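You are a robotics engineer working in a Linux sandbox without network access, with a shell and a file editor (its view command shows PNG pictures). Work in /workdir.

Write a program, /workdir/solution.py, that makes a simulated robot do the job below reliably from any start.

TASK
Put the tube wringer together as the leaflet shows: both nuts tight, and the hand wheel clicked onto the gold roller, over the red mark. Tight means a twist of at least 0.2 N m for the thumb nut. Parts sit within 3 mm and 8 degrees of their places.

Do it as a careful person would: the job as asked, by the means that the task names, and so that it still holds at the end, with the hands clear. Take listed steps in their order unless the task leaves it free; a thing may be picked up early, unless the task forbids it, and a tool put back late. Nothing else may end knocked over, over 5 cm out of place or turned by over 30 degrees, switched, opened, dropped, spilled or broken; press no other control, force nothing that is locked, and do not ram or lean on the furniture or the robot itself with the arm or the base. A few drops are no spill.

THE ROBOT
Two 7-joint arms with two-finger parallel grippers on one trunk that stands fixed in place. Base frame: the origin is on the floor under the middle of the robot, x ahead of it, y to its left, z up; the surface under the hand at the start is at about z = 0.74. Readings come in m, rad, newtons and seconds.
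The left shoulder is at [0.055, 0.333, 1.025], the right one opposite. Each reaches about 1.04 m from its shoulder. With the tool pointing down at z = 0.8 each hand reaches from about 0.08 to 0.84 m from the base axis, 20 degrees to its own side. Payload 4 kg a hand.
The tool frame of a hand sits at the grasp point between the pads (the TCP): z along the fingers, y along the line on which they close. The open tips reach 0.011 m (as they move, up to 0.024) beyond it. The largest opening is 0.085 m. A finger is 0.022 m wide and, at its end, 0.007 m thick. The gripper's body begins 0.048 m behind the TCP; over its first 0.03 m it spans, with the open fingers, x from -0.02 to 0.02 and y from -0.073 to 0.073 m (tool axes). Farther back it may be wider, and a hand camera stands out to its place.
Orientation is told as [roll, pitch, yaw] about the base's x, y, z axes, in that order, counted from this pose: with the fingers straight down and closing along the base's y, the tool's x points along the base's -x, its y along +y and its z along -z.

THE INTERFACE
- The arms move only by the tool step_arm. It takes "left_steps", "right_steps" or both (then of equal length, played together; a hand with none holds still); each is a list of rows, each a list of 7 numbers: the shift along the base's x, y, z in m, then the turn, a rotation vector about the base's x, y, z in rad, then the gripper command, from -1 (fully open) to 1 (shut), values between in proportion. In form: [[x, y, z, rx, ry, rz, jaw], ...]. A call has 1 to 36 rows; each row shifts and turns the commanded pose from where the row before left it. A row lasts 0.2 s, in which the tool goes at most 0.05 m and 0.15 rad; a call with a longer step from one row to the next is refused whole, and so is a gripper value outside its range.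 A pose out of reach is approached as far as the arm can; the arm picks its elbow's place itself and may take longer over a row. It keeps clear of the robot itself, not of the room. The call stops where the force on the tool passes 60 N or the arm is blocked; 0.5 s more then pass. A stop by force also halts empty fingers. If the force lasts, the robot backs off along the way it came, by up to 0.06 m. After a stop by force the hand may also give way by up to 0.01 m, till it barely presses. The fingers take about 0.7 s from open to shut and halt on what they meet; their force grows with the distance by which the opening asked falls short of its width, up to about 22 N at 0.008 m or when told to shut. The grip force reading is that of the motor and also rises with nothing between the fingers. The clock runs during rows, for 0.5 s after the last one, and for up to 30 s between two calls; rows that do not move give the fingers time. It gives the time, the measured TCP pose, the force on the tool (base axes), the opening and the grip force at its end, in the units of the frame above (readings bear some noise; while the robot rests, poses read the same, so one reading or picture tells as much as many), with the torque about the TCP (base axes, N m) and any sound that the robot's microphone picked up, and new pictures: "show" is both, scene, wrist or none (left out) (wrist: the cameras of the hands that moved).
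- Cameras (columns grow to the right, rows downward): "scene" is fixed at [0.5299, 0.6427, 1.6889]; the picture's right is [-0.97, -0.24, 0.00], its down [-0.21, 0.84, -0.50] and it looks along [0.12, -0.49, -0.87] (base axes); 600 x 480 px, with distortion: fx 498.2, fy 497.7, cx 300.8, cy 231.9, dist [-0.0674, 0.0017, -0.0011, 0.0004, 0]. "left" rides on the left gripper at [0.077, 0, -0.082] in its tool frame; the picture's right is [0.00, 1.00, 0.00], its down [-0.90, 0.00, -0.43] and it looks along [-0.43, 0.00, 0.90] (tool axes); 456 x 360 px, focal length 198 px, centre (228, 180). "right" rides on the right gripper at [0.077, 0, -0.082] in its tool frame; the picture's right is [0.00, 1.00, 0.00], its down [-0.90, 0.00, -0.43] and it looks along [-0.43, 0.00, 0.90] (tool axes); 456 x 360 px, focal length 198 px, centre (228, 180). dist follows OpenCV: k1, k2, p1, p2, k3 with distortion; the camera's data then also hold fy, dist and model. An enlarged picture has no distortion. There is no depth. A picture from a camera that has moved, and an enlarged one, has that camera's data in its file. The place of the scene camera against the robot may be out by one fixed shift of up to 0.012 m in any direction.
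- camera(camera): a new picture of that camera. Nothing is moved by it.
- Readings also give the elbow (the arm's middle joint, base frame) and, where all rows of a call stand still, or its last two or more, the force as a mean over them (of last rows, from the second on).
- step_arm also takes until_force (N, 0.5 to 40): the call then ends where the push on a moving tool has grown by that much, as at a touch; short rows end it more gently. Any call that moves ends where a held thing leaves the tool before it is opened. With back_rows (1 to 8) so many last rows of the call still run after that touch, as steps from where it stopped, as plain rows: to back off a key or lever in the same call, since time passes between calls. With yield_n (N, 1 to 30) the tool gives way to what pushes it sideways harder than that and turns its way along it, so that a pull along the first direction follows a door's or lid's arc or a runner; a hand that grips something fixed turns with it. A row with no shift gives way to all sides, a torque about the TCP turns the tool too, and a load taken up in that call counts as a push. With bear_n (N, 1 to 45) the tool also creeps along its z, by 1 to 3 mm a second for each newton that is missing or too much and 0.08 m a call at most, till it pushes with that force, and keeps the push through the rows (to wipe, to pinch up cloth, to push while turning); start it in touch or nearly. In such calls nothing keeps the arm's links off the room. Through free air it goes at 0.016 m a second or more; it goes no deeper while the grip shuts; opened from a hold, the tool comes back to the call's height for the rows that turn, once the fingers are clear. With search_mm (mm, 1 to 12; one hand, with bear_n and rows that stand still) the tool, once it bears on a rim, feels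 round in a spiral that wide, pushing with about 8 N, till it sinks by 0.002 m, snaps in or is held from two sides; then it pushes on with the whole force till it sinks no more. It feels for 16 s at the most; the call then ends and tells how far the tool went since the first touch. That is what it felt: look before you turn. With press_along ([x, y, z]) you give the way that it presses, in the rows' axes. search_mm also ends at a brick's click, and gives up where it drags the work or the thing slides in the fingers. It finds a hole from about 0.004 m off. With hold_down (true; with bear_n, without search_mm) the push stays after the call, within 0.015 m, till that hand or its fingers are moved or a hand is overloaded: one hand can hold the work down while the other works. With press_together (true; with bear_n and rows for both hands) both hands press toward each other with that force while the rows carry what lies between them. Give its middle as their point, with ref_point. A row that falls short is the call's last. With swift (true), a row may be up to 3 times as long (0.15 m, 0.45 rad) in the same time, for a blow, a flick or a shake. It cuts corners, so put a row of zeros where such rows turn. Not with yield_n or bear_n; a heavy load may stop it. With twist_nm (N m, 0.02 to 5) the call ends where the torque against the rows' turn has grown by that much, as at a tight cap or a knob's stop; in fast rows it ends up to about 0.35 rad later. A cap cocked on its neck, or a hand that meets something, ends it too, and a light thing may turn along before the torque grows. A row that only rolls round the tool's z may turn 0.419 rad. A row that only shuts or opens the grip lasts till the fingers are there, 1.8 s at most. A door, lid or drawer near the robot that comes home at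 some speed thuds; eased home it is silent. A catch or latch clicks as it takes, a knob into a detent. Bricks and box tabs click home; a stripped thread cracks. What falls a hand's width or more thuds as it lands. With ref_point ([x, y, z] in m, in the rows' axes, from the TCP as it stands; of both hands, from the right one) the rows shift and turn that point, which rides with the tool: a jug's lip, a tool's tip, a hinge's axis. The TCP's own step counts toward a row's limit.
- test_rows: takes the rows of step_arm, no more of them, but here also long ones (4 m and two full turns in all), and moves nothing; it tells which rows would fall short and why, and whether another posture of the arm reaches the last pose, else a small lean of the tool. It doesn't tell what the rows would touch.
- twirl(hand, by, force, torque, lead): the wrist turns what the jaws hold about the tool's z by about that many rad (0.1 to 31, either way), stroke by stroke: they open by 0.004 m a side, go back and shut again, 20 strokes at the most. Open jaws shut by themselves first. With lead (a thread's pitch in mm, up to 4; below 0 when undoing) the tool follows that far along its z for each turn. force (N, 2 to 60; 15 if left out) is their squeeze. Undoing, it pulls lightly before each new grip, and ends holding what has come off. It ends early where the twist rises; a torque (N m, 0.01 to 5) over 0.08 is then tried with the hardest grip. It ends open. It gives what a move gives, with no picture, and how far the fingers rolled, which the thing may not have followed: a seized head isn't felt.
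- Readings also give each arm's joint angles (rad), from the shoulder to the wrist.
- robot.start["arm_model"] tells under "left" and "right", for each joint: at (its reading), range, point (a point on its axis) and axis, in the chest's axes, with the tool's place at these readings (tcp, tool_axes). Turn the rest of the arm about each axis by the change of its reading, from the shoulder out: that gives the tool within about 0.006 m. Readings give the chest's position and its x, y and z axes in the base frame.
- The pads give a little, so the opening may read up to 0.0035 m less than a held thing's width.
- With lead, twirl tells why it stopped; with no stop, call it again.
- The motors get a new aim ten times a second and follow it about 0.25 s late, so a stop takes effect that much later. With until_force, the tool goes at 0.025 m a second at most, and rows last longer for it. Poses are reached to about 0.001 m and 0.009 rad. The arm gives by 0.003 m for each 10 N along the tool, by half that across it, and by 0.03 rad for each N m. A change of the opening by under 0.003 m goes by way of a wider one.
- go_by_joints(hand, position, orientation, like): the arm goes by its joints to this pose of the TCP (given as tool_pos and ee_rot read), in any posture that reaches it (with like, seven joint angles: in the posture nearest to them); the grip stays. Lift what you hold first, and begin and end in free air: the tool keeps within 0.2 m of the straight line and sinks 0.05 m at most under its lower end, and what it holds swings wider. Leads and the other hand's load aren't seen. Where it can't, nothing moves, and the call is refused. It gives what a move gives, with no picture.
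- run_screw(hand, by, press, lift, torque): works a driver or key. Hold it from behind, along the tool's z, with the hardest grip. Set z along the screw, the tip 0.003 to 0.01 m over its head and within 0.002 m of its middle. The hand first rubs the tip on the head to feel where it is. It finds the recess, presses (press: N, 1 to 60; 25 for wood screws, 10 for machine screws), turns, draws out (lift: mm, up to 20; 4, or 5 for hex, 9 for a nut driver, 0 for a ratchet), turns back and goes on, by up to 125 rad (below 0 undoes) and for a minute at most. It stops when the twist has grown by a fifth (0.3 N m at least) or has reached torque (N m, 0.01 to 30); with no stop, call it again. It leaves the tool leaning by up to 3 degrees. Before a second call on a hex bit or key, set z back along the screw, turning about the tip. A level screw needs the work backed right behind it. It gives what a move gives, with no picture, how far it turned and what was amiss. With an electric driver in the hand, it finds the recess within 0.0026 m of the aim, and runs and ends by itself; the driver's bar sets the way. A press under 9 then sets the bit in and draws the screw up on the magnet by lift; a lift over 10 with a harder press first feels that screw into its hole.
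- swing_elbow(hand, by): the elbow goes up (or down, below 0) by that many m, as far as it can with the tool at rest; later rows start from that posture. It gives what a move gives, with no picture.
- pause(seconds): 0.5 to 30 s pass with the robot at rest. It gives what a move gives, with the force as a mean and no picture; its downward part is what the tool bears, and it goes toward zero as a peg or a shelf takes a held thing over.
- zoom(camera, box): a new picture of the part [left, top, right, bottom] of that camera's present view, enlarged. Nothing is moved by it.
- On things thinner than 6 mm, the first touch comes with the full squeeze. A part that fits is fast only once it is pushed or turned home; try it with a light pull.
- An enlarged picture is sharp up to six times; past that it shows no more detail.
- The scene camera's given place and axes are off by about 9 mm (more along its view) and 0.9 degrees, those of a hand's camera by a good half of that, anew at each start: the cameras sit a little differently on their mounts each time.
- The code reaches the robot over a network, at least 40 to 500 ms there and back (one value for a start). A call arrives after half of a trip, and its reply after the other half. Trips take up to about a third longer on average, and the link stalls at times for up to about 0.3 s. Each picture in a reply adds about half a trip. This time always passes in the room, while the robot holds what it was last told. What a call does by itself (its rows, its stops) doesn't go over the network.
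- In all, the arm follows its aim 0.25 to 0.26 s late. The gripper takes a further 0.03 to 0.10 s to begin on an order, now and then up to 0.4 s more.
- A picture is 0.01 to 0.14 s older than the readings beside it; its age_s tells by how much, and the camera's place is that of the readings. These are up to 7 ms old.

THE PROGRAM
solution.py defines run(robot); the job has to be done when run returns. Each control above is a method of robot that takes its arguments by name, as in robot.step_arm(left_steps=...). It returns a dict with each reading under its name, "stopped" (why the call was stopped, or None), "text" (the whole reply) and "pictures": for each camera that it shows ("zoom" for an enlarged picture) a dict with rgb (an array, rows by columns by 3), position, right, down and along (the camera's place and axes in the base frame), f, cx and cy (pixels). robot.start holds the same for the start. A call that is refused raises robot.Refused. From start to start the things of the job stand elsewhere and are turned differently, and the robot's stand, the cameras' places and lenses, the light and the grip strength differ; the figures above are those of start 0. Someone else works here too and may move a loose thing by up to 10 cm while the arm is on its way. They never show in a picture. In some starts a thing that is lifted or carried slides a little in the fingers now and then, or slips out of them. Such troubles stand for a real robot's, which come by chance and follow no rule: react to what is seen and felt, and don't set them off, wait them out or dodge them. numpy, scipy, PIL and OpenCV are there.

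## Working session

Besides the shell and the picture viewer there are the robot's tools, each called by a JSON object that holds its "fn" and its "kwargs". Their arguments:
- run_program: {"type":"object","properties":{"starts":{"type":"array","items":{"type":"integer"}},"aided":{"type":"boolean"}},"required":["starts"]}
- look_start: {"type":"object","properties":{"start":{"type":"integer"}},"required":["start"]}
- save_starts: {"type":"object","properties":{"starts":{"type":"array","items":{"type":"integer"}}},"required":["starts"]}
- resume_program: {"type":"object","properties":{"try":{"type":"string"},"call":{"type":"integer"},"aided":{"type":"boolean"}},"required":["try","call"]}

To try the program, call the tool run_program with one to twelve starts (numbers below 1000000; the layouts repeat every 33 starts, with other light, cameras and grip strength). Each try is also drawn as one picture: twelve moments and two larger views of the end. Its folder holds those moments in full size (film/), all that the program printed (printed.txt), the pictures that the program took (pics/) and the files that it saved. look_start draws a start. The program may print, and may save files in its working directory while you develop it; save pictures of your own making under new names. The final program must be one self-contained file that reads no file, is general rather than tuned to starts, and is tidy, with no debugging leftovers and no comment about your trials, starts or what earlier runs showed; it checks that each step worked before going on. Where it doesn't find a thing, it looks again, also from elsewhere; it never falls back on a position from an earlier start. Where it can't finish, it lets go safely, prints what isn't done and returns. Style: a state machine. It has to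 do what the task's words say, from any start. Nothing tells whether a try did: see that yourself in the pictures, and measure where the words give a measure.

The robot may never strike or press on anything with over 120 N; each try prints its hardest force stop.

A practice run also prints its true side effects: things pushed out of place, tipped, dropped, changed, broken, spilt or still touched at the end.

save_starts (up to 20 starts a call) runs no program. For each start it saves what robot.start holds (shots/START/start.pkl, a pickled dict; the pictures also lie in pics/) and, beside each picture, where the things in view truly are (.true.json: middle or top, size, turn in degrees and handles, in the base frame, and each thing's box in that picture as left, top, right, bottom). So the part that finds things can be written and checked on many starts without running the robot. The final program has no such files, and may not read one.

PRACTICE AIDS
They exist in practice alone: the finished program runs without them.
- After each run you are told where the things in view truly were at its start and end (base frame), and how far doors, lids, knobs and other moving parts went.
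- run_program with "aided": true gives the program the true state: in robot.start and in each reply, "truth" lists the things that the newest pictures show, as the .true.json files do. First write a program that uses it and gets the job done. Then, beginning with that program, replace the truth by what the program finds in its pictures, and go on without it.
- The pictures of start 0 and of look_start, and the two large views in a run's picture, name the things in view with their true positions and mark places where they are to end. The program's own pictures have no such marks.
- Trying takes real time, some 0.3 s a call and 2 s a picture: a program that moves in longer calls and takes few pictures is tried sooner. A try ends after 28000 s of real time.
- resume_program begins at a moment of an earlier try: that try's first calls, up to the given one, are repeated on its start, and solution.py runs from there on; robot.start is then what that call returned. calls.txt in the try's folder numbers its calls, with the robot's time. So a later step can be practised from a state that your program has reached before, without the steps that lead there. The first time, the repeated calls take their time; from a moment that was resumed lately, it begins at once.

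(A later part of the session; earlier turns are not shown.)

```bash
cd /workdir && kill -- -$(cat /tmp/bash_jobs.1000/1770ebb4f909/pid) 2>/dev/null; cat src/30_vision.py src/40_arm.py
```

```text
# ---------------------------------------------------------------- seeing

class Camera:
    """Corrections to the given place of a camera: a shift in the room and a twist on its mount."""

    def __init__(self):
        self.shift = np.zeros(3)
        self.mount = np.zeros(6)


class View:
    """One picture, and the known things (shape, pose) that may hide a part in it."""

    def __init__(self, picture, camera, screens=()):
        self.rgb = np.ascontiguousarray(picture["rgb"])
        self.f, self.centre = picture["f"], np.array([picture["cx"], picture["cy"]]) - 0.5
        if picture.get("dist") is not None:
            K = np.array([[self.f, 0, self.centre[0]], [0, picture["fy"], self.centre[1]], [0, 0, 1]])
            self.rgb = cv2.undistort(self.rgb, K, np.array(picture["dist"], float))
        axes = np.array([picture["right"], picture["down"], picture["along"]]).T
        self.given = pose(picture["position"], Rotation.from_matrix(axes).as_matrix())
        self.camera, self.screens = camera, list(screens)
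        self.size = np.array(self.rgb.shape[1::-1])
        self.tones = cv2.GaussianBlur(255 * ((self.rgb.astype(np.float32) + 4) / 259) ** 0.6, (0, 0), 0.9)

    @property
    def pose(self):
        return shifted(self.given, self.camera.shift) @ twist(self.camera.mount)

    @property
    def eye(self):
        return self.pose[:3, 3]

    def project(self, P):
        q = carry(inverse(self.pose), P)
        return self.centre + self.f * q[..., :2] / np.maximum(q[..., 2:], 1e-4)

    def shows(self, P):
        uv = self.project(P)
        seen = ((uv > 3) & (uv < self.size - 4)).all(axis=1)
        for shape, T in self.screens:
            back = inverse(T)
            seen[seen] = ~shape.hides(carry(back, P[seen]), carry(back, self.eye), skin=-0.4 * MM)
        return seen

    def pixel_size(self, point):
        return max(carry(inverse(self.pose), point)[2], 0.02) / self.f


def sample(image, uv):
    uv = uv.astype(np.float32)
    return cv2.remap(image, uv[..., 0], uv[..., 1], cv2.INTER_LINEAR, borderMode=cv2.BORDER_REPLICATE)


def edges_across(view, uv, normal, reach):
    """For each point, the offsets and strengths of the three likeliest edges along its normal."""
    steps = np.arange(-reach - 2, reach + 3)
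    track = uv[:, None] + steps[None, :, None] * normal[:, None]
    aside = (normal[:, ::-1] * [-2, 2])[:, None]
    profile = sum(sample(view.tones, track + k * aside) for k in (-1, 0, 1)) / 3
    slope = np.linalg.norm(profile[:, 2:] - profile[:, :-2], axis=2) / 2
    before, here, after = slope[:, :-2], slope[:, 1:-1], slope[:, 2:]
    peak = (here >= before) & (here > after)
    offset = steps[2:-2] + peak * 0.5 * (before - after) / np.minimum(before - 2 * here + after, -1e-6)
    strength = peak * here ** 2 / (here ** 2 + 16)
    best = np.argsort(-strength * np.exp(-0.5 * (offset / reach) ** 2), axis=1)[:, :3]
    return np.take_along_axis(offset, best, 1), np.take_along_axis(strength, best, 1)


def match_outline(view, shape, T, blur):
    """Edges near the shape's outline, in units of the blur, and how the outline moves with pose and mount."""
    P, D = shape.outline(carry(inverse(T), view.eye))
    seen = view.shows(carry(T, P))
    P, D = P[seen], D[seen]
    uv = view.project(carry(T, P))
    run = view.project(carry(T, P + D * MM)) - uv
    size = view.pixel_size(T[:3, 3])
    long = np.linalg.norm(run, axis=1) > 0.25 * MM / size
    if long.sum() < 8:
        return None
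    P, uv, normal = P[long], uv[long], unit(run[long])[:, ::-1] * [-1, 1]
    width = max(blur / size, 1.1)
    offset, strength = edges_across(view, uv, normal, int(2 * width + 3))
    to_camera = inverse(view.pose) @ T
    q = carry(to_camera, P)
    g = np.column_stack([normal * view.f, -((uv - view.centre) * normal).sum(1)]) / q[:, 2:]
    a = g @ to_camera[:3, :3]
    return offset / width, strength, np.hstack([a, np.cross(P, a), -g, -np.cross(q, g)]) / width


def refine(views, shape, T, spread, blur=2 * MM, calibrate=False):
    """Fits the shape's outline to the edges in the views.

    spread: how far the pose may be off, as three shifts and three turns in the shape's own axes.
    Returns the pose and the share of the outline that lies on edges.
    """
    camera, start, support = views[0].camera, T, 0.0
    stiffness = 1 / np.maximum(np.r_[spread, np.repeat([6 * MM, 0.012], 3) * calibrate], 1e-7) ** 2
    finest = 0.25 * MM
    blurs = np.geomspace(blur, finest, 2 + int(2.5 * np.log(blur / finest)))
    for width in [blur, *blurs, finest]:
        matches = [m for m in (match_outline(view, shape, T, width) for view in views) if m]
        if not matches:
            return start, 0.0
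        offset, strength, J = (np.vstack(column) for column in zip(*matches))
        moved = inverse(start) @ T
        drift = np.r_[moved[:3, 3], turn_vector(moved[:3, :3]), camera.mount * calibrate]
        step = np.zeros(12)
        for _ in range(5):
            weight = strength * np.exp(-0.5 * (offset - (J @ step)[:, None]) ** 2)
            support = weight.max(axis=1).mean()
            weight /= 4 * (weight.sum(axis=1, keepdims=True) + 0.2)
            step = np.linalg.solve((J.T * weight.sum(1)) @ J + np.diag(stiffness),
                                   J.T @ (weight * offset).sum(1) - stiffness * drift)
        T = T @ twist(step[:6])
        if calibrate:
            camera.mount = camera.mount + step[6:]
    return T, support


class Plan:
    """A view laid out on a level plane, as maps of edge directions and of one colour."""

    def __init__(self, view, tint, height, centre, half, cell):
        self.view, self.height, self.cell = view, height, cell
        self.half = int(half / cell)
        self.origin = np.asarray(centre[:2]) - self.half * cell
        n = 2 * self.half + 1
        grid = np.dstack([*np.meshgrid(*(self.origin[:, None] + cell * np.arange(n))), np.full((n, n), height)])
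        uv = view.project(grid)
        rough = grid[::4, ::4]
        shown = view.shows(rough.reshape(-1, 3)).reshape(rough.shape[:2]).astype(np.float32)
        self.shown = cv2.resize(shown, None, fx=4, fy=4, interpolation=cv2.INTER_NEAREST)[:n, :n]
        smooth = max(0.3, 0.4 * cell / view.pixel_size(np.r_[centre[:2], height]))
        tones = sample(cv2.GaussianBlur(view.tones, (0, 0), smooth), uv)
        gx, gy = (cv2.Sobel(tones, cv2.CV_32F, *d) / 8 for d in ((1, 0), (0, 1)))
        xx, yy, xy = (gx * gx).sum(2), (gy * gy).sum(2), (gx * gy).sum(2)
        self.edges = np.dstack([yy - xx, -2 * xy]) * (self.shown / (xx + yy + 40))[..., None]
        self.colour = sample(tint(*cv2.split(cv2.GaussianBlur(view.rgb.astype(np.float32), (0, 0), 0.7))), uv)

    def stencils(self, shape, T, half):
        """What the shape at this pose leaves in the maps: edge directions, and inside against surroundings."""
        eye, n = self.view.eye, 2 * half + 1

        def cells(P):
            P = carry(T, P)
            P = eye + (P - eye) * ((self.height - eye[2]) / (P[:, 2] - eye[2]))[:, None]
            return (P[:, :2] - T[:2, 3]) / self.cell + half

        P, D = shape.outline(carry(inverse(T), eye))
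        at = cells(P)
        run = cells(P + D * self.cell) - at
        weight, angle = np.linalg.norm(run, axis=1), 2 * np.arctan2(run[:, 1], run[:, 0])
        col, row = np.clip(np.round(at).astype(int), 0, n - 1).T
        edges, inside = np.zeros((n, n, 2), np.float32), np.zeros((n, n), np.uint8)
        np.add.at(edges, (row, col), np.c_[np.cos(angle), np.sin(angle)] * (weight / weight.sum())[:, None])
        cv2.fillConvexPoly(inside, cv2.convexHull(np.round(cells(shape.coloured)).astype(np.int32)), 1)
        around = cv2.dilate(inside, np.ones((9, 9), np.uint8)) - cv2.dilate(inside, np.ones((3, 3), np.uint8))
        return edges, (inside / inside.sum() - around / max(around.sum(), 1)).astype(np.float32)


def search(view, shape, tint, rests, centre, radius):
    """The likeliest poses of a shape near a point, best first, as (score, pose).

    rests: the poses to try, all at one height; only their place on the table is changed.
    """
    height, cell = rests[0][2, 3] + (rests[0][:3, :3] @ shape.coloured.mean(0))[2], shape.cell
    half = int(1.4 * shape.reach / cell) + 6
    tiles = int(np.ceil(radius / (70 * cell)))
    step = int(radius / tiles / cell) + 1
    plan = Plan(view, tint, height, centre, (tiles * step + half + 1) * cell, cell)
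    found = []
    for i, j in itertools.product(range(1 - tiles, tiles, 2), repeat=2):
        middle = plan.half + np.array([i, j]) * step
        window = tuple(slice(m - step - half, m + step + half + 1) for m in middle[::-1])
        shown = plan.shown[window][half:-half, half:-half]
        if not shown.any():
            continue
        scores = []
        for rest in rests:
            edges, inside = plan.stencils(shape, shifted(rest, np.r_[plan.origin + middle * cell, 0]), half)
            scores.append(cv2.matchTemplate(plan.edges[window], edges, cv2.TM_CCORR)
                          + 0.4 * np.tanh(cv2.matchTemplate(plan.colour[window], inside, cv2.TM_CCORR)))
        which, score = np.argmax(scores, axis=0), np.max(scores, axis=0) * shown
        for row, col in np.argwhere((score == cv2.dilate(score, np.ones((9, 9)))) & (score > 0.2)):
            place = plan.origin + (middle - step + [col, row]) * cell
            found.append((float(score[row, col]), shifted(rests[which[row, col]], np.r_[place, 0])))
    return distinct(found, 0.6 * shape.reach)[:5]


def distinct(found, gap):
    kept = []
    for score, T in sorted(found, key=lambda entry: -entry[0]):
        if all(np.linalg.norm(T[:3, 3] - other[:3, 3]) > gap for _, other in kept):
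            kept.append((score, T))
    return kept


# ---------------------------------------------------------------- an arm

DOWN = np.diag([-1.0, 1.0, -1.0])
LENS = pose((0.0768, 0, -0.081), np.array([[0, -0.9026, -0.4305], [1, 0, 0], [0, -0.4305, 0.9026]]))
FULL_OPENING = 0.085
UPPER_ARM, FOREARM, HAND = 0.4208, 0.3143, 0.3095
FARTHEST_WRIST = 0.727
WRIST_MARGIN = 0.55


class Trouble(Exception):
    """A step did not go as meant."""


def tool_rotation(yaw, lean=np.zeros(3)):
    return turn(lean) @ turn(Z * yaw) @ DOWN


def yaw_and_lean(T):
    lean = unit(np.cross(-Z, T[:3, 2])) * np.arccos(np.clip(-T[2, 2], -1, 1))
    return yaw_of(turn(-lean) @ T[:3, :3] @ DOWN), lean


class Arm:
    def __init__(self, robot, side):
        self.robot, self.side = robot, side
        model, chest = robot.start["arm_model"][side], np.array(robot.start["chest position"])
        self.shoulder = chest + np.r_[model["point"][0][:2], model["point"][1][2]]
        self.hand_sign = np.sign(np.dot(model["axis"][6], model["tool_axes"][2]))
        picture = robot.start["pictures"][side]
        self.picture_size, self.focal = np.array(picture["rgb"].shape[1::-1]), picture["f"]
        self.camera, self.offsets = Camera(), []
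        self.frame = None
        self.opening = FULL_OPENING
        self.load = None         # the width of what the fingers hold
        self.clicks = 0
        self.read(robot.start)

    # readings

    def read(self, reply):
        def value(name):
            return np.array(reply[f"{self.side}_{name}"], float)

        self.pose = pose(value("tool_pos"), Rotation.from_euler("xyz", value("ee_rot")).as_matrix() @ DOWN)
        self.width, self.joints = float(value("width")), value("joint angles")
        self.force, self.text, self.stopped = value("ft_force"), reply["text"], reply["stopped"]
        self.clicks += bool(re.search("heard:.*(snap|click)", self.text))

    def call(self, control, **arguments):
        try:
            self.read(getattr(self.robot, control)(**arguments))
        except self.robot.Refused as refusal:
            raise Trouble(f"{control} was refused: {refusal}") from refusal
        if self.load is not None and self.width < self.load - 5 * MM:
            self.load = None
            raise Trouble("the part left the fingers")

    # reach

    def to_wrist(self, T):
        return T[:3, 3] - HAND * T[:3, 2] - self.shoulder

    def bearing(self, T):
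        return np.arctan2(*self.to_wrist(T)[1::-1])

    def forearm(self, T):
        """Its direction with the elbow up."""
        out = self.to_wrist(T)
        far = np.linalg.norm(out)
        droop = np.arccos(np.clip((far ** 2 + FOREARM ** 2 - UPPER_ARM ** 2) / (2 * far * FOREARM), -1, 1))
        return turn(unit(np.cross(Z, out)) * droop) @ unit(out)

    def hinge(self, T):
        """The axis about which the wrist bends, and how far the forearm is rolled for that."""
        hinge, level = unit(np.cross(self.forearm(T), T[:3, 2])), unit(np.cross(Z, self.to_wrist(T)))
        return np.copysign(1, hinge @ level) * hinge, np.arccos(min(abs(hinge @ level), 1))

    def winding(self, T):
        """How far the hand is turned from the wrist's stop, between 0 and a full turn."""
        x, y, _ = self.hinge(T)[0] @ T[:3, :3]
        return np.arctan2(-x, y) % (2 * np.pi)

    def stretch(self, T):
        """Above 0 where the wrist is too far away, too near the trunk or too sharply bent."""
        far = np.linalg.norm(self.to_wrist(T))
        if far > FARTHEST_WRIST:
            return far - FARTHEST_WRIST
        bend = np.arccos(np.clip(self.forearm(T) @ T[:3, 2], -1, 1))
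        x, y, _ = self.to_wrist(T)
        to_chest = np.hypot(x, max(abs(y + self.shoulder[1]) - abs(self.shoulder[1]), 0))
        return max(far - FARTHEST_WRIST, 0.28 - far, 0.17 - to_chest, 0.1 * (bend - 1.93))

    def strain(self, T):
        """How awkward a pose is for this arm; infinite where it can't take it."""
        stretch = self.stretch(T)
        spare = np.pi - abs(self.winding(T) - np.pi) if stretch < 0 else 0
        if spare < WRIST_MARGIN:
            return np.inf
        return (np.linalg.norm(yaw_and_lean(T)[1]) + 8 * max(stretch + 0.025, 0) + 0.6 * max(1.1 - spare, 0)
                + max(self.hinge(T)[1] - 0.7, 0))

    def leaned(self, T, pivot=None, least=0.0):
        """The pose, leaned about a point toward the shoulder as far as it takes to reach it."""
        pivot = T[:3, 3] if pivot is None else pivot
        axis = unit(np.cross(pivot - self.shoulder, Z))
        for angle in np.arange(least, 0.9, 0.02):
            tilted = pose(pivot, turn(axis * angle)) @ shifted(T, -pivot)
            if self.stretch(tilted) < -0.005:
                break
        return tilted

    # moves

    def jaw(self):
        return float(1 - 2 * np.clip(self.opening, 0, FULL_OPENING) / FULL_OPENING)

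    def step(self, rows, **options):
        self.call("step_arm", **{f"{self.side}_steps": [[*map(float, row), self.jaw()] for row in rows]}, **options)

    def poses_through(self, goals, stride):
        """A way through these poses that turns the hand the way round that the wrist allows."""
        poses = [self.pose]
        yaw, lean = yaw_and_lean(self.pose)
        wound = self.bearing(self.pose) + np.pi - self.hand_sign * self.joints[6]
        yaw = wound + wrap(yaw - wound)
        for goal in goals:
            goal_yaw, goal_lean = yaw_and_lean(goal)
            change = wrap(goal_yaw - yaw)
            if abs(change) > 0.1:
                wound = self.bearing(goal) + self.winding(goal)
                change = wound + wrap(goal_yaw - wound) - yaw
            here, shift = poses[-1][:3, 3], (goal - poses[-1])[:3, 3]
            n = 1 + int(max(np.linalg.norm(shift) / stride, np.hypot(change, np.linalg.norm(goal_lean - lean)) / 0.125))
            poses += [pose(here + shift * k, tool_rotation(yaw + change * k, lean + (goal_lean - lean) * k))
                      for k in np.arange(1, n + 1) / n]
            yaw, lean = yaw + change, goal_lean
        return poses

    def rows_through(self, goals, stride):
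        poses = self.poses_through(goals, stride)
        return [np.r_[(b - a)[:3, 3], turn_vector(b[:3, :3] @ a[:3, :3].T)] for a, b in zip(poses, poses[1:])]

    def miss(self, goal):
        return distance_between(self.pose, goal)

    def is_pressing(self):
        return np.linalg.norm(self.force) > 4

    def move(self, *goals, stride=0.04):
        rows = self.rows_through(goals, stride)
        for first in range(0, len(rows), 36):
            self.step(rows[first:first + 36])
            if self.stopped or "out of reach" in self.text:
                break
        if self.stopped:
            raise Trouble(f"the arm was stopped: {self.stopped}")
        if self.miss(goals[-1]) > 8 * MM:
            raise Trouble("the arm fell short")

    def settle(self, goal, tolerance):
        for _ in range(6):
            if self.miss(goal) < tolerance or self.is_pressing():
                return
            self.move(goal, stride=0.01)

    def feel(self, goal, force, stride=2 * MM, **options):
        """Moves toward a pose till something pushes back; tells whether something did."""
        self.step(self.rows_through([goal], max(stride, self.miss(goal) / 34)), until_force=force, **options)
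        return bool(self.stopped)

    def grip(self, opening):
        self.opening, self.load = opening, None
        self.step([np.zeros(6)])

    def park(self):
        """Up and to its own side, with the elbow high and the wrist in the middle of its range."""
        out = np.sign(self.shoulder[1])
        spot = self.shoulder + [0.33, 0.14 * out, 0.06]
        if self.pose[2, 3] < spot[2] - 0.1:
            with contextlib.suppress(Trouble):
                self.move(self.leaned(shifted(self.pose, Z * (spot[2] - 0.08 - self.pose[2, 3]))))
        if self.pose[2, 3] < spot[2] - 0.14:
            self.move(pose(spot, tool_rotation(np.pi)), stride=0.02)
        self.call("go_by_joints", hand=self.side, position=spot.tolist(), orientation=[0, 0, float(np.pi)],
                  like=[-0.4 * out * self.hand_sign, 0.2, 0, 1.6, 0, 1.3, 0])

    # pictures

    def look(self, points=None, screens=()):
        """A view from this hand's camera, enlarged to hold these points."""
        if points is None:
            picture = self.robot.camera(camera=self.side)["pictures"][self.side]
        else:
            picture = self.robot.zoom(camera=self.side, box=self.box_around(points))["pictures"]["zoom"]
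        view = View(picture, self.camera, screens)
        self.offsets.append((self.pose @ LENS)[:3, 3] - view.given[:3, 3])
        if self.frame is None:
            self.camera.shift = np.median(self.offsets, axis=0)
        view.tool = shifted(view.given, self.camera.shift) @ inverse(LENS)
        view.screens.append((gripper_shape(self.width), view.tool))
        return view

    def box_around(self, points):
        size = self.picture_size
        q = carry(inverse(self.pose @ LENS @ twist(self.camera.mount)), points)
        uv = np.clip(size / 2 + self.focal * q[:, :2] / np.maximum(q[:, 2:], 0.02), 0, size)
        half = size / 2 * np.clip((np.ptp(uv, axis=0) / size).max(), 1 / 6, 1)
        middle = np.clip((uv.min(axis=0) + uv.max(axis=0)) / 2, half, size - half)
        return [int(round(v)) for v in (*(middle - half), *(middle + half))]

    def viewpoint(self, target, distance, yaw, lean):
        """A pose from which the camera sees the target in the part of its picture that the fingers leave free."""
        sight = np.array([-np.sin(0.15), 0, np.cos(0.15)])
        R = tool_rotation(yaw)
        return self.leaned(pose(target - R @ (sight * distance + LENS[:3, 3]), R), target, lean)
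```

```bash
cd /workdir && cat src/50_kinds.py src/55_parts.py
```

```text
# ---------------------------------------------------------------- the parts, and how each is held

STAND = Shape([Box((-60, 60), (-40, 40), (0, 8))])
STAND_HEIGHT = 8 * MM


def spins(axis, degrees):
    return [pose(rotation=turn(axis * np.radians(angle))) for angle in degrees]


def grasps(width, contact, leans, *floors, across=Y, down=-Z):
    """Poses of the tool on a part, as (opening, pose), with the pads over the contact (mm).

    Each floor (normal, level) is a plane in the part's axes that no corner of the pads may pass.
    """
    found = []
    for lean, side in itertools.product(np.radians(leans), SIDES):
        R = turn(across * lean) @ np.column_stack([np.cross(side * across, down), side * across, down])
        tip = np.array(contact) + 9 * R[:, 2]
        for normal, level in floors:
            tip = tip + normal * max(level - tip @ normal + 11 * abs(R[:, 0] @ normal), 0)
        found.append((width * MM, pose(tip * MM - R[:, 2] * tip_depth(width * MM), R)))
    return found


@dataclass(eq=False)
class Rest:
    """A way in which a part can lie on the table."""
    tipped: np.ndarray       # the turn from its usual way, a rotation vector in degrees
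    height: float            # of its origin, mm
    period: float            # the least turn about the vertical that leaves it looking much the same, degrees
    turns: list              # turns that make no difference to its use
    grasps: dict             # by the way of lying that they lead to; 0 is the usual one
    two_ended: bool = False  # half a turn changes its look only a little
    credit: float = 0        # added to its score, where many of its edges are faint

    def at(self, x, y, level, yaw):
        return flat_pose(x, y, TABLE + level + self.height * MM, yaw) @ pose(rotation=turn(np.radians(self.tipped)))

    def nearest(self, T, other):
        """The equivalent of a pose that is turned most like another."""
        return max((T @ S for S in self.turns), key=lambda option: np.sum(option[:3, :3] * other[:3, :3]))


@dataclass(eq=False)
class Kind:
    name: str
    shape: Shape
    tint: Callable
    spin: np.ndarray         # the axis about which it is round, or zeros
    rests: list              # the usual one first
    on_stand: bool = False


ZERO = np.zeros(3)
AS_IS = [pose()]
ROLLS = spins(X, range(-42, 43, 7))
HALF_TURNS = spins(Z, (0, 180))
QUARTER_TURNS = spins(Z, range(0, 360, 90))
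ROUND_X, ROUND_Z = spins(X, range(0, 360, 15)), spins(Z, range(0, 360, 10))
LEANS, TIPPING = range(-36, 37, 6), range(35, 56, 5)
ROLLER_GRASPS = {0: [grasp for x in (0, -20, 20) for grasp in grasps(25.4, X * x, (0,), (Z, -7))]}

GOLD_ROLLER = Kind("gold roller", GOLD, yellowness, X, on_stand=True, rests=[
    Rest(ZERO, 12.9, 180, ROLLS, ROLLER_GRASPS, two_ended=True)])
SILVER_ROLLER = Kind("silver roller", SILVER, greyness, X, on_stand=True, rests=[
    Rest(ZERO, 12.9, 180, [a @ b for a in HALF_TURNS for b in ROLLS], ROLLER_GRASPS)])
PRESSURE_BLOCK = Kind("pressure block", BLOCK, blackness, ZERO, [
    Rest(ZERO, 15, 90, QUARTER_TURNS, {0: grasps(14, (0, 0, 9.5), LEANS, (Z, 2.5))}),
    Rest(-90 * Y, 7, 360, AS_IS, {
        0: grasps(14, (0, 0, 3), TIPPING, (X, -5), (Z, -13)),
        1: grasps(14, ZERO, LEANS, (X, -5), down=-X) + grasps(29.8, ZERO, LEANS, (X, -5), across=Z, down=-X)})])
WRINGER_BRIDGE = Kind("bridge", BRIDGE, blackness, ZERO, [
    Rest(ZERO, 0, 180, HALF_TURNS, {
        0: grasps(13.5, (0, 0, 18), LEANS, (Z, 11)) + grasps(35.5, (0, 0, 18), LEANS, (Z, 11), across=X)}),
    Rest(-90 * X, 27, 360, AS_IS, {0: grasps(35.5, (0, 0, 18), TIPPING, (Z, 11), across=X)})])
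THUMB_NUT = Kind("thumb nut", NUT, yellowness, Z, [
    Rest(ZERO, 7, 0, ROUND_Z, {0: grasps(24.6, (0, 0, 2), (0, 3, 6, 9, 14, 20, 26, 32, 38), (Z, -4.5))}),
    Rest(-90 * Y, 12.4, 180, AS_IS, two_ended=True, credit=0.06, grasps={
        0: grasps(24.6, (0, 0, 2), TIPPING, (X, -10), (Z, -6.5)),
        1: grasps(24.6, (0, 0, 2), LEANS, (X, -10), down=-X) + grasps(14, ZERO, LEANS, (X, -10), across=Z, down=-X)}),
    Rest(180 * Y, 7, 0, ROUND_Z, credit=0.1, grasps={
        1: grasps(24.6, (0, 0, 2), (122, 126, 130), (X, -12), (-Z, -5.5)),
        2: grasps(24.6, (0, 0, 2), LEANS, (-Z, -5), down=Z)})])
HAND_WHEEL = Kind("hand wheel", WHEEL, redness, X, on_stand=True, rests=[
    Rest(ZERO, 20.8, 180, ROLLS, {0: grasps(41, (-2, 0, 0), range(16, 49, 8), (Z, -13))}, two_ended=True),
    Rest(-90 * Y, 11, 0, ROUND_X, {0: grasps(41, (-3, 0, 0), TIPPING, (X, -9), (Z, -19))}),
    Rest(90 * Y, 10.7, 0, ROUND_X, {0: grasps(41, (-3, 0, 0), np.negative(TIPPING), (-X, -8.5), (Z, -19))})])
KINDS = (GOLD_ROLLER, SILVER_ROLLER, PRESSURE_BLOCK, WRINGER_BRIDGE, THUMB_NUT, HAND_WHEEL)


@dataclass(eq=False)
class Step:
    kind: Kind
    place: tuple             # of the part's origin in the frame's axes, mm
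    travel: tuple            # from its place back to where it first meets the frame, mm
    short: float = 0         # how far from its place it stops when merely pushed, mm

    @property
    def seat(self):
        return pose(np.array(self.place) * MM)


STEPS = (
    Step(GOLD_ROLLER, (0, 0, 35.4), (0, 0, 60)),
    Step(SILVER_ROLLER, (0, 0, 61.4), (0, 0, 34)),
    *(Step(PRESSURE_BLOCK, (POST_X * s, 0, 81.4), (0, 0, 15.6)) for s in SIDES),
    Step(WRINGER_BRIDGE, (0, 0, 96.5), (0, 0, 19.5)),
    *(Step(THUMB_NUT, (POST_X * s, STUD_Y * s, 112.5), (0, 0, 10.5), 6.6) for s in SIDES),
    Step(HAND_WHEEL, (79, 0, 35.4), (15, 0, 0)),
)


@dataclass(eq=False)
class Part:
    kind: Kind
    rest: Rest
    pose: np.ndarray
    score: float = 1.0

    @property
    def fallen(self):
        return self.rest is not self.kind.rests[0]

    @property
    def level(self):
        """The height above the table of what it lies on."""
        return self.pose[2, 3] - TABLE - self.rest.height * MM

    @property
    def perched(self):
        return self.level > STAND_HEIGHT + 5 * MM

    def gap_to(self, other):
        """From this part's middle to the other's surface."""
        return other.kind.shape.distance(carry(inverse(other.pose), self.pose[:3, 3]))

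    def could_lie_among(self, things):
        """Whether it is none of these things and sinks into none and, if perched, rests on one."""
        own = self.kind.shape
        between = [(shape, inverse(T) @ self.pose) for shape, T in things]
        if any(shape is own and np.linalg.norm(T[:3, 3]) < 0.008 for shape, T in between):
            return False
        gap = min(shape.distance(carry(T, own.points)).min() for shape, T in between)
        back = min(own.distance(carry(inverse(T), shape.points)).min() for shape, T in between)
        return gap > -0.004 and (not self.perched or min(gap, back) < 0.004)


@functools.lru_cache(maxsize=None)
def hand_spheres(opening):
    """Spheres (centres, radii) in the tool's axes that cover the hand, with room to spare on all but the pads."""
    gap, tip = opening / 2 / MM, tip_depth(opening) / MM
    spheres = [(80, 0, -98, 23)] + [(57, y, -153, 23) for y in (-33, -11, 11, 33)]                      # cameras
    spheres += [(-47, y, z, 11) for y in (-10, 0, 10) for z in (-91, -103, -115)]                       # socket
    spheres += [(0, 0, z, 44) for z in range(-145, -330, -25)]                                          # wrist
    spheres += [(28 * np.cos(a), 28 * np.sin(a), -113, 13) for a in np.radians(range(0, 360, 24))]
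    spheres += [(0, y, z, 20) for y in (-26, -9, 9, 26) for z in (-66, -85)]                            # palm
    for s in SIDES:
        links = (14, (gap + 7, tip - 44), (13, -79)), (7, (gap + 25, tip - 52), (56 + 0.2 * gap, -64 - 0.55 * gap))
        spheres += [(t * x, s * y, z, 10) for x, a, b in links for y, z in np.linspace(a, b, 6) for t in SIDES]
        spheres += [(0, s * (gap + 16), tip - 51, 14)]
        spheres += [(x, s * (gap + y), tip - z, 0) for x in np.linspace(-11, 11, 6)                     # finger
                    for z in (0, 4, 8, 14, 21, 28, 35) for y in np.linspace(0, 7 if z < 8 else 12.5, 3)]
    spheres = np.array(spheres) * MM
    return spheres[:, :3], spheres[:, 3]


def clearance(tool, opening, obstacles):
    centres, radii = hand_spheres(round(opening, 3))
    centres = carry(tool, centres)
    gap = (centres[:, 2] - TABLE - radii).min()
    for shape, T in obstacles:
        local = carry(inverse(T), centres)
        near = np.linalg.norm(local, axis=1) < shape.reach + radii + 0.015
        if near.any():
            gap = min(gap, (shape.distance(local[near]) - radii[near]).min())
    return gap


def backed(tool, distance):
    return shifted(tool, -distance * tool[:3, 2])


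def first_touch(tool, out, shape, T):
    """The pose at which the shut finger tips, coming in to this one from the given side, meet a shape."""
    tips = np.array(list(itertools.product(range(-11, 12), (-7, -3.5, 0, 3.5, 7), (0, -5, -10)))) * MM
    poses = [shifted(tool, out * distance) for distance in np.arange(0.05, 0, -0.2 * MM)]
    gaps = np.array([shape.distance(carry(inverse(T) @ at, tips + Z * tip_depth(0))).min() for at in poses])
    return poses[np.argmax(gaps < 0)]


# ---------------------------------------------------------------- finding parts in a view

def around(T, shape, margin):
    """Corners of a box round a shape at a pose, for framing it in a picture."""
    low, high = shape.corners.min(axis=0) - margin, shape.corners.max(axis=0) + margin
    return carry(T, np.array(list(itertools.product(*zip(low, high)))))


def colours_at(view, points):
    return sample(view.rgb, view.project(points)[None])[0].astype(float).T


def red_mark_seen(views, frame):
    """How red the place of the mark looks if the frame stands so."""
    points = carry(frame, np.array([(x, y, 8.3) for x in range(74, 97, 4) for y in range(-9, 10, 6)]) * MM)
    values = [np.zeros(1)]
    for view in views:
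        seen = view.shows(points) & ~FRAME.hides(carry(inverse(frame), points), carry(inverse(frame), view.eye))
        if seen.any():
            values.append(redness(*colours_at(view, points[seen])))
    return np.concatenate(values).mean()


def spot_frames(view, centre, radius):
    """Poses at which a view shows the frame, best first."""
    rests = [flat_pose(0, 0, TABLE, yaw) for yaw in np.arange(0, np.pi, np.pi / 36)]
    fits = [refine([view], FRAME, T, (0.01, 0.01, 0.015, 0.015, 0.015, 0.1), 4 * MM)
            for _, T in search(view, FRAME, greenness, rests, centre, radius)]
    return [T for T, support in sorted(fits, key=lambda fit: -fit[1]) if support > 0.55]


def is_plausible(view, shape, T):
    """Whether most of a part is in view, with wood round it: a part drawn in the leaflet has none."""
    eye = carry(inverse(T), view.eye)
    outline = carry(T, shape.outline(eye)[0])
    if view.shows(outline).sum() <= 0.6 * len(outline):
        return False
    ring = circle(np.r_[T[:2, 3], TABLE], Z, shape.reach + 5 * MM, 2 * MM)[0]
    ring = ring[view.shows(ring) & ~shape.hides(carry(inverse(T), ring), eye)]
    if len(ring) < 10:
        return True
    r, g, b = colours_at(view, ring)
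    return np.mean(((r > g - 4) & (g > 0.45 * r) & (r - b > 0.22 * r)) | (g > 200)) > 0.5


def reversed_ends(shape, T):
    """The pose turned by half a turn about the vertical through the middle of the coloured solid."""
    middle = carry(T, shape.coloured.mean(axis=0))
    return pose(middle, HALF_TURNS[1][:3, :3]) @ shifted(T, -middle)


def fit_part(views, kind, rest, start, askew):
    """The best (pose, support) near a start: level or, where that fits clearly better, askew; either way round."""
    shape, fits = kind.shape, []
    up, tilts = np.abs(start[2, :3]), 1 - kind.spin
    for _ in range(3 if rest.two_ended else 1):
        level = refine(views, shape, start, np.r_[5 * MM * (1 - up), 0.2 * up * tilts], 1.5 * shape.cell)
        fits.append(level)
        if askew:
            T, support = refine(views, shape, start, np.r_[[5 * MM] * 3, 0.2 * tilts], 4 * MM)
            if T[2, 3] > TABLE + (rest.height - 2) * MM:
                fits.append((T, support - 0.05))
        start = reversed_ends(shape, level[0])
    return max(fits, key=lambda fit: fit[1])


def spot_parts(views, kind, rests, centre, radius, layers, askew):
    """Parts of a kind that the first view shows near a point, fitted to all views.

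    layers: groups of heights above the table on which a part may lie; each group is searched at its first.
    """
    view, shape, parts = views[0], kind.shape, []

    def matches(rest, levels, middle, reach):
        count = int(np.ceil(np.radians(rest.period) * shape.reach / (3.5 * shape.cell))) or 1
        poses = [rest.at(0, 0, levels[0], np.radians(rest.period) * k / count) for k in range(count)]
        return [(match, T, rest, levels) for match, T in search(view, shape, kind.tint, poses, middle, reach)]

    rough = [found for way in itertools.product(rests, layers) for found in matches(*way, centre, radius)]
    likeliest = sorted(rough, key=lambda found: -found[0])[:8]
    closer = [found for _, T, *way in likeliest for found in matches(*way, T[:3, 3], 4 * shape.cell)[:1]]
    for match, T, rest, levels in closer:
        for level in levels if match > 0.3 else ():
            along_sight = (T[:3, 3] - view.eye) * (level - levels[0]) / (T[2, 3] - view.eye[2])
            fitted, support = fit_part(views, kind, rest, shifted(T, along_sight), askew)
            if is_plausible(view, shape, fitted):
                parts.append(Part(kind, rest, fitted, (match + support) / 2 + rest.credit))
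    return parts
```

```bash
cd /workdir && sed -n 1,330p src/60_job.py
```

```text
# ---------------------------------------------------------------- the job

HIGH, LOW = 0.14, 0.055      # heights over the table that clear the wringer, and the loose parts
APPROACH = 0.045
SPARE_OPENING, TIGHT_OPENING = 0.018, 0.007
RELEASE_OPENING = 0.008
TOUCH_GIVE = 0.7 * MM        # of the arm, in a light touch
LEAFLET_FOOT, LEAFLET_HEIGHT = 0.16, 0.28
SURVEY_POINTS = ((0.25, -0.09), (0.25, 0.1), (0, 0.12), (0, -0.12), (-0.25, -0.11), (-0.25, 0.12))
LEAST_SCORE = 0.52
FIRM_HOLD, LOOSE_HOLD = (0.8 * MM, 0.015, 1.5 * MM), (4 * MM, 0.15, 4 * MM)     # shift, pitch, blur
NUT_TORQUES = 0.28, 0.22     # asked at first, and at last of fingers that slip on the rim
THREAD_PITCH = 1.0
MOST_STATES = 90             # spent on one step of the leaflet


@dataclass
class Move:
    """How a part gets to its place, or to a spot on the table."""
    cost: float = np.inf
    arm: Arm = None
    width: float = 0
    opening: float = 0           # of the fingers on their way to the part
    tool: np.ndarray = None      # in the part's axes
    start: np.ndarray = None     # the part's pose at either end, of all that are equivalent
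    goal: np.ndarray = None
    spot: Part = None


def cheapest(moves):
    return min(moves, key=lambda move: move.cost, default=Move())


class Job:
    """Each state does one thing, checks it, and returns the next state."""

    def __init__(self, robot):
        self.robot = robot
        self.arms = [Arm(robot, side) for side in ("left", "right")]
        self.arm = None          # the arm that is out over the table
        self.frame = None
        self.done = []           # steps
        self.loose = []          # parts on the table
        self.stands = []
        self.mistaken = []       # parts that were not there on a closer look
        self.upset = []          # kinds of part that may have fallen over
        self.failed = []         # (arm, pose) where the hand had no luck
        self.surveys = 0
        self.states = 0          # spent on this step
        self.looks = 0           # at a part, since the last pick or survey
        self.part = None         # the part in work
        self.move = Move()
        self.in_hand = None      # its pose in the tool's axes
        self.aim = None          # the pose at which the hand is about to work

    def run(self):
        state = self.start
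        while self.states < MOST_STATES and self.step:
            self.states += 1
            try:
                state = state()
            except Trouble as trouble:
                print(f"Trouble: {trouble}")
                state = self.recover
        self.finish()

    @property
    def step(self):
        return next((step for step in STEPS if step not in self.done), None)

    # ------------------------------------------------------------ what stands where

    def frame_for(self, arm):
        return self.frame if arm.frame is None else arm.frame

    def assembly(self, arm):
        frame = self.frame_for(arm)
        return [] if frame is None else [(FRAME, frame)] + [(step.kind.shape, frame @ step.seat) for step in self.done]

    def obstacles(self, arm, loose=True):
        return (self.assembly(arm) + [(STAND, T) for T in self.stands]
                + [(part.kind.shape, part.pose) for part in self.loose if loose and part is not self.part])

    def facing(self):
        """The frame's pose with its y pointing away from the robot."""
        return self.frame if self.frame[:2, 1] @ self.frame[:2, 3] > 0 else self.frame @ HALF_TURNS[1]

    def crowding(self, tool):
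        """How far the hand reaches into the space behind the frame, where the leaflet leans."""
        centres, radii = hand_spheres(FULL_OPENING)
        _, y, z = carry(inverse(self.facing()) @ tool, centres).T
        depth = np.minimum(0.87 * (y - LEAFLET_FOOT) - 0.5 * z, LEAFLET_HEIGHT - z) + radii
        return max(depth[radii > 0.015].max(), 0)

    # ------------------------------------------------------------ getting about

    def use(self, arm):
        if self.arm not in (arm, None):
            self.arm.park()
        self.arm = arm
        if self.frame is not None and arm.frame is None:
            self.calibrate()

    def lifted(self, T, height=HIGH):
        """The pose raised till the hand and what it holds are this high over the table."""
        points = np.array([[0, 0, 0.026], [0.11, 0, -0.065]])
        if self.arm.load is not None:
            points = np.vstack([points, carry(self.in_hand, self.part.kind.shape.corners)])
        for _ in range(2):
            T = self.arm.leaned(shifted(T, Z * max(TABLE + height - carry(T, points)[:, 2].min(), 0)))
        return T

    def travel(self, goal):
        """Up, across and down."""
        arm = self.arm
        arm.move(*([goal] if arm.miss(goal) < 0.012 else [self.lifted(arm.pose), self.lifted(goal), goal]))

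    def is_clear_of_wringer(self, T):
        things, middle = self.assembly(self.arm), carry(T, self.in_hand[:3, 3])
        gap = min(shape.distance(carry(inverse(place), middle)) for shape, place in things) - self.part.kind.shape.reach
        return min(gap, clearance(T, self.arm.load, things)) > 0.015 and not self.crowding(T)

    def convey(self, goal):
        """Carries the part gently, and low till it nears the wringer, so that it can't fall far."""
        arm = self.arm
        low = [self.lifted(arm.pose, LOW), self.lifted(goal, LOW)]
        way = [T for T in arm.poses_through(low, 0.01) if T[2, 3] > min(low[0][2, 3], low[1][2, 3]) - MM]
        clear = list(itertools.takewhile(self.is_clear_of_wringer, way))
        if len(clear) < len(way):
            low = [low[0], clear[-1]] if clear else [low[0]]
            low += [self.lifted(low[-1]), self.lifted(goal)]
        arm.move(*low, goal, stride=0.02)

    def viewpoint(self, arm, target, distance, yaw):
        """A pose for viewing a target, leaned back till it is clear of things, as (cost, pose)."""
        for lean in np.arange(0, 0.8, 0.1):
            T = arm.viewpoint(target, distance, yaw, lean)
            if self.frame is None or (clearance(T, FULL_OPENING, self.obstacles(arm)) > 0.01 and not self.crowding(T)):
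                return arm.strain(T), T
        return np.inf, None

    def look_over(self, target, distance, radius, yaw):
        """A view of the table round a point, with whichever hand gets there more easily."""
        options = [(*self.viewpoint(arm, target, distance, yaw), arm) for arm in self.arms]
        cost, T, arm = min(options, key=lambda option: option[0] + 0.5 * (option[2] is not self.arm))
        if cost == np.inf:
            return None
        self.use(arm)
        arm.opening = FULL_OPENING
        self.travel(T)
        return arm.look(circle(target, Z, radius, 1)[0], self.assembly(arm))

    # ------------------------------------------------------------ finding the frame and the parts

    def start(self):
        for arm in self.arms:
            arm.park()
        return self.find_frame

    def frame_guesses(self):
        """Where the frame may stand: as the scene camera shows it, then as the hands see it from high up."""
        for picture in self.robot.start["pictures"]["scene"], self.robot.camera(camera="scene")["pictures"]["scene"]:
            scene = View(picture, Camera())
            middle = scene.eye + scene.pose[:3, 2] * (TABLE - scene.eye[2]) / scene.pose[2, 2]
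            yield from spot_frames(scene, middle, 0.45)
        for target in np.array([(0.55, 0, TABLE), (0.5, -0.4, TABLE), (0.5, 0.4, TABLE)]):
            view = self.look_over(target, 0.48, 0.45, np.pi)
            yield from spot_frames(view, target, 0.4) if view else ()

    def find_frame(self):
        for guess in self.frame_guesses():
            view = self.look_over(np.r_[guess[:2, 3], TABLE], 0.4, 0.15, np.pi)
            for T in spot_frames(view, guess[:3, 3], 0.08) if view else ():
                ends = [flat_pose(*T[:2, 3], TABLE, yaw_of(T) + half) for half in (0, np.pi)]
                self.frame = max(ends, key=lambda end: red_mark_seen([view], end))
                self.calibrate()
                return self.survey
        raise Trouble("the frame was not found")

    def view_frame(self, margin, screens):
        """Close views of the frame from several sides."""
        arm, views = self.arm, []
        arm.opening = FULL_OPENING
        middle = self.frame[:3, 3] + 0.045 * Z
        rounds = ((1.1, 0.05), (2.5, -0.05), (3.8, 0.05), (5.2, -0.05))
        for winding, aside in rounds if arm.winding(arm.pose) < np.pi else rounds[::-1]:
            yaw = np.arctan2(*(middle - arm.shoulder)[1::-1]) + winding
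            cost, T = self.viewpoint(arm, middle + aside * tool_rotation(yaw)[:, 1], 0.22 + 3 * margin, yaw)
            if cost < np.inf:
                self.travel(T)
                views.append(arm.look(around(self.frame, FRAME, margin), screens))
        if len(views) < 2:
            raise Trouble(f"the {arm.side} hand gets no view of the frame")
        return views

    def calibrate(self):
        """Finds both the frame's pose and the camera's place on the hand."""
        arm = self.arm
        views = self.view_frame(0, self.assembly(arm)[1:])
        frame, support = refine(views, FRAME, self.frame, (0.01, 0.01, 0, 0, 0, 0.05), 7 * MM, calibrate=True)
        if support < 0.5:
            arm.camera.mount = np.zeros(6)
            raise Trouble("the views of the frame don't agree")
        self.frame = arm.frame = max((frame, frame @ HALF_TURNS[1]), key=lambda end: red_mark_seen(views, end))

    def wanted(self, kind):
        return sum(step.kind is kind and step not in self.done for step in STEPS)

    def ground(self, part):
        """The height above the table of what a part would lie on where it is."""
        point = np.r_[part.pose[:2, 3], TABLE + STAND_HEIGHT / 2]
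        boards = [(STAND, T) for T in self.stands] + ([(FRAME, self.frame)] if part.kind in self.upset else [])
        raised = any(shape.distance(carry(inverse(T), point)) < 0 for shape, T in boards)
        return STAND_HEIGHT * (raised or part.kind.on_stand and not self.stands)

    def spot(self, views, kind, centre, radius, heights=()):
        """The parts of a kind that the views show on the table, or else at about these heights, best first."""
        upset = kind in self.upset
        layers = [(h, h - 7 * MM, h + 7 * MM) for h in heights] or [(0, STAND_HEIGHT)[::-1 if kind.on_stand else 1]]
        rests = kind.rests if upset else kind.rests[:1]
        parts = spot_parts(views, kind, rests, centre, radius, layers, askew=upset and len(views) > 1)
        for part in parts:
            misplaced = not part.perched and abs(part.level - self.ground(part)) > 0.6 * STAND_HEIGHT
            part.score -= 0.15 / len(views) ** 2 * misplaced
        return sorted((part for part in parts if part.could_lie_among(self.assembly(self.arm))),
                      key=lambda part: -part.score)

    def survey(self):
        """Looks over the table round the frame, each time from elsewhere, and notes all loose parts."""
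        sighted, facing = [], self.facing()
        spread, turned = ((1, 0), (1.1, 0.5), (1.3, -0.5))[self.surveys % 3]
        self.surveys, self.looks = self.surveys + 1, 0
        for x, y in SURVEY_POINTS[::1 if self.arm.side == "right" else -1]:
            target = carry(facing, (x * spread, y, 0))
            view = self.look_over(target, 0.38, 0.16, yaw_of(facing) - np.pi / 2 + turned)
            for kind in filter(self.wanted, KINDS if view else ()):
                sighted += self.spot([view], kind, target, 0.2)
        self.note(sighted)
        return self.search_frame if self.step.kind in self.upset else self.choose

    def search_frame(self):
        """A part that has fallen may also lie on the wringer, or in its place."""
        self.use(min(self.arms, key=lambda arm: np.linalg.norm(self.frame[:3, 3] - arm.shoulder)))
        views, sighted = self.view_frame(0.015, self.assembly(self.arm)), list(self.loose)
        kind = self.step.kind
        fitted = Part(kind, kind.rests[0], self.frame @ self.step.seat)
        for first in self.surveys % 2, self.surveys % 2 + 2:
            in_turn = views[first:] + views[:first]
            sighted += self.spot(in_turn, kind, self.frame[:3, 3], 0.12, np.arange(STAND_HEIGHT, 0.12, 0.02))
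            sighted += self.spot(in_turn, kind, fitted.pose[:3, 3], 0.02, [fitted.level])
        self.note(sighted)
        return self.choose

    def note(self, sighted):
        """Keeps the likeliest of the sighted parts, as many of each kind as are still wanted."""
        def trust(part):
            return part.score - 0.1 * sum(part.kind is other.kind and part.gap_to(other) < 0.005
                                          for other in self.mistaken)

        self.loose = []
        for part in sorted(sighted, key=trust, reverse=True):
            missing = sum(other.kind is part.kind for other in self.loose) < self.wanted(part.kind)
            if missing and trust(part) > LEAST_SCORE and all(part.gap_to(other) > 0.006 for other in self.loose):
                self.loose.append(part)
        self.stands = self.stands or [flat_pose(*part.pose[:2, 3], TABLE, yaw_of(part.pose))
                                      for part in self.loose if part.kind.on_stand]

    # ------------------------------------------------------------ planning

    def pose_cost(self, arm, tool, opening, rise, obstacles):
        """The cost of working at a pose and of leaving it by this shift."""
        cost = max(arm.strain(tool), arm.strain(shifted(tool, rise)), arm.strain(backed(tool, APPROACH)))
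        if cost == np.inf:
            return cost
        gap = min(clearance(backed(tool, back), opening, obstacles) for back in (0, APPROACH / 2, APPROACH))
        if gap < 0.0003:
            return np.inf
        failures = sum(other is arm and distance_between(tool, T) < 0.02 for other, T in self.failed)
        return cost + 60 * max(0.004 - gap, 0) + 15 * self.crowding(tool) + failures

    def best_turn(self, arm, part, tool, opening, rise, loose=True):
        """Of the part's equivalent poses, the cheapest one to hold with this grasp, as (cost, pose)."""
        best, obstacles = (np.inf, None), self.obstacles(arm, loose)
        options = [(arm.strain(part.pose @ S @ tool), part.pose @ S) for S in part.rest.turns]
        for strain, option in sorted(options, key=lambda entry: entry[0]):
            if strain >= best[0]:
                break
            cost = self.pose_cost(arm, option @ tool, opening, rise, obstacles)
            if cost < best[0]:
                best = (cost, option)
        return best

    def picks(self, part, onward):
        """The ways to take a part up so that it can then lie in another way, cheapest first.

        Where there is no room, the fingers are opened less and, at the last, may brush other loose parts.
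        """
        moves = []
        for spare, loose in (SPARE_OPENING, True), (TIGHT_OPENING, True), (TIGHT_OPENING, False):
            for arm, (width, tool) in itertools.product(self.arms, () if moves else part.rest.grasps.get(onward, ())):
                cost, start = self.best_turn(arm, part, tool, width + spare, 0.02 * Z, loose)
                cost += 0.2 * (arm is not self.arm) + 0.3 * (arm.frame is None) + 5 * width + 2 * (not loose)
                if part.kind in (GOLD_ROLLER, SILVER_ROLLER):
                    cost += 150 * abs(tool[0, 3])
                if cost < np.inf:
                    moves.append(Move(cost, arm, width, width + spare, tool, start))
        return sorted(moves, key=lambda move: move.cost)

    def plan_place(self, pick, spot):
        arm, step, opening = pick.arm, self.step, pick.width + RELEASE_OPENING
        if spot:
            return self.best_turn(arm, spot, pick.tool, opening, 0.02 * Z)
        wobble = np.linalg.norm(yaw_and_lean(pick.tool)[1]) * (step.kind is THUMB_NUT)
        if wobble > 0.17:
            return np.inf, None
        frame = self.frame_for(arm)
        cost, goal = self.best_turn(arm, Part(step.kind, step.kind.rests[0], frame @ step.seat), pick.tool, opening,
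                                    frame[:3, :3] @ step.travel * MM + 0.006 * Z)
        return cost + 10 * wobble, goal

    def plan(self, picks, spot=None):
        """The best move that takes the part to its place, or to a spot on the table."""
        best = Move()
        for pick in picks:
            if pick.cost < best.cost:
                cost, goal = self.plan_place(pick, spot)
                best = cheapest([best, replace(pick, cost=pick.cost + cost, goal=goal, spot=spot)])
        return best
```

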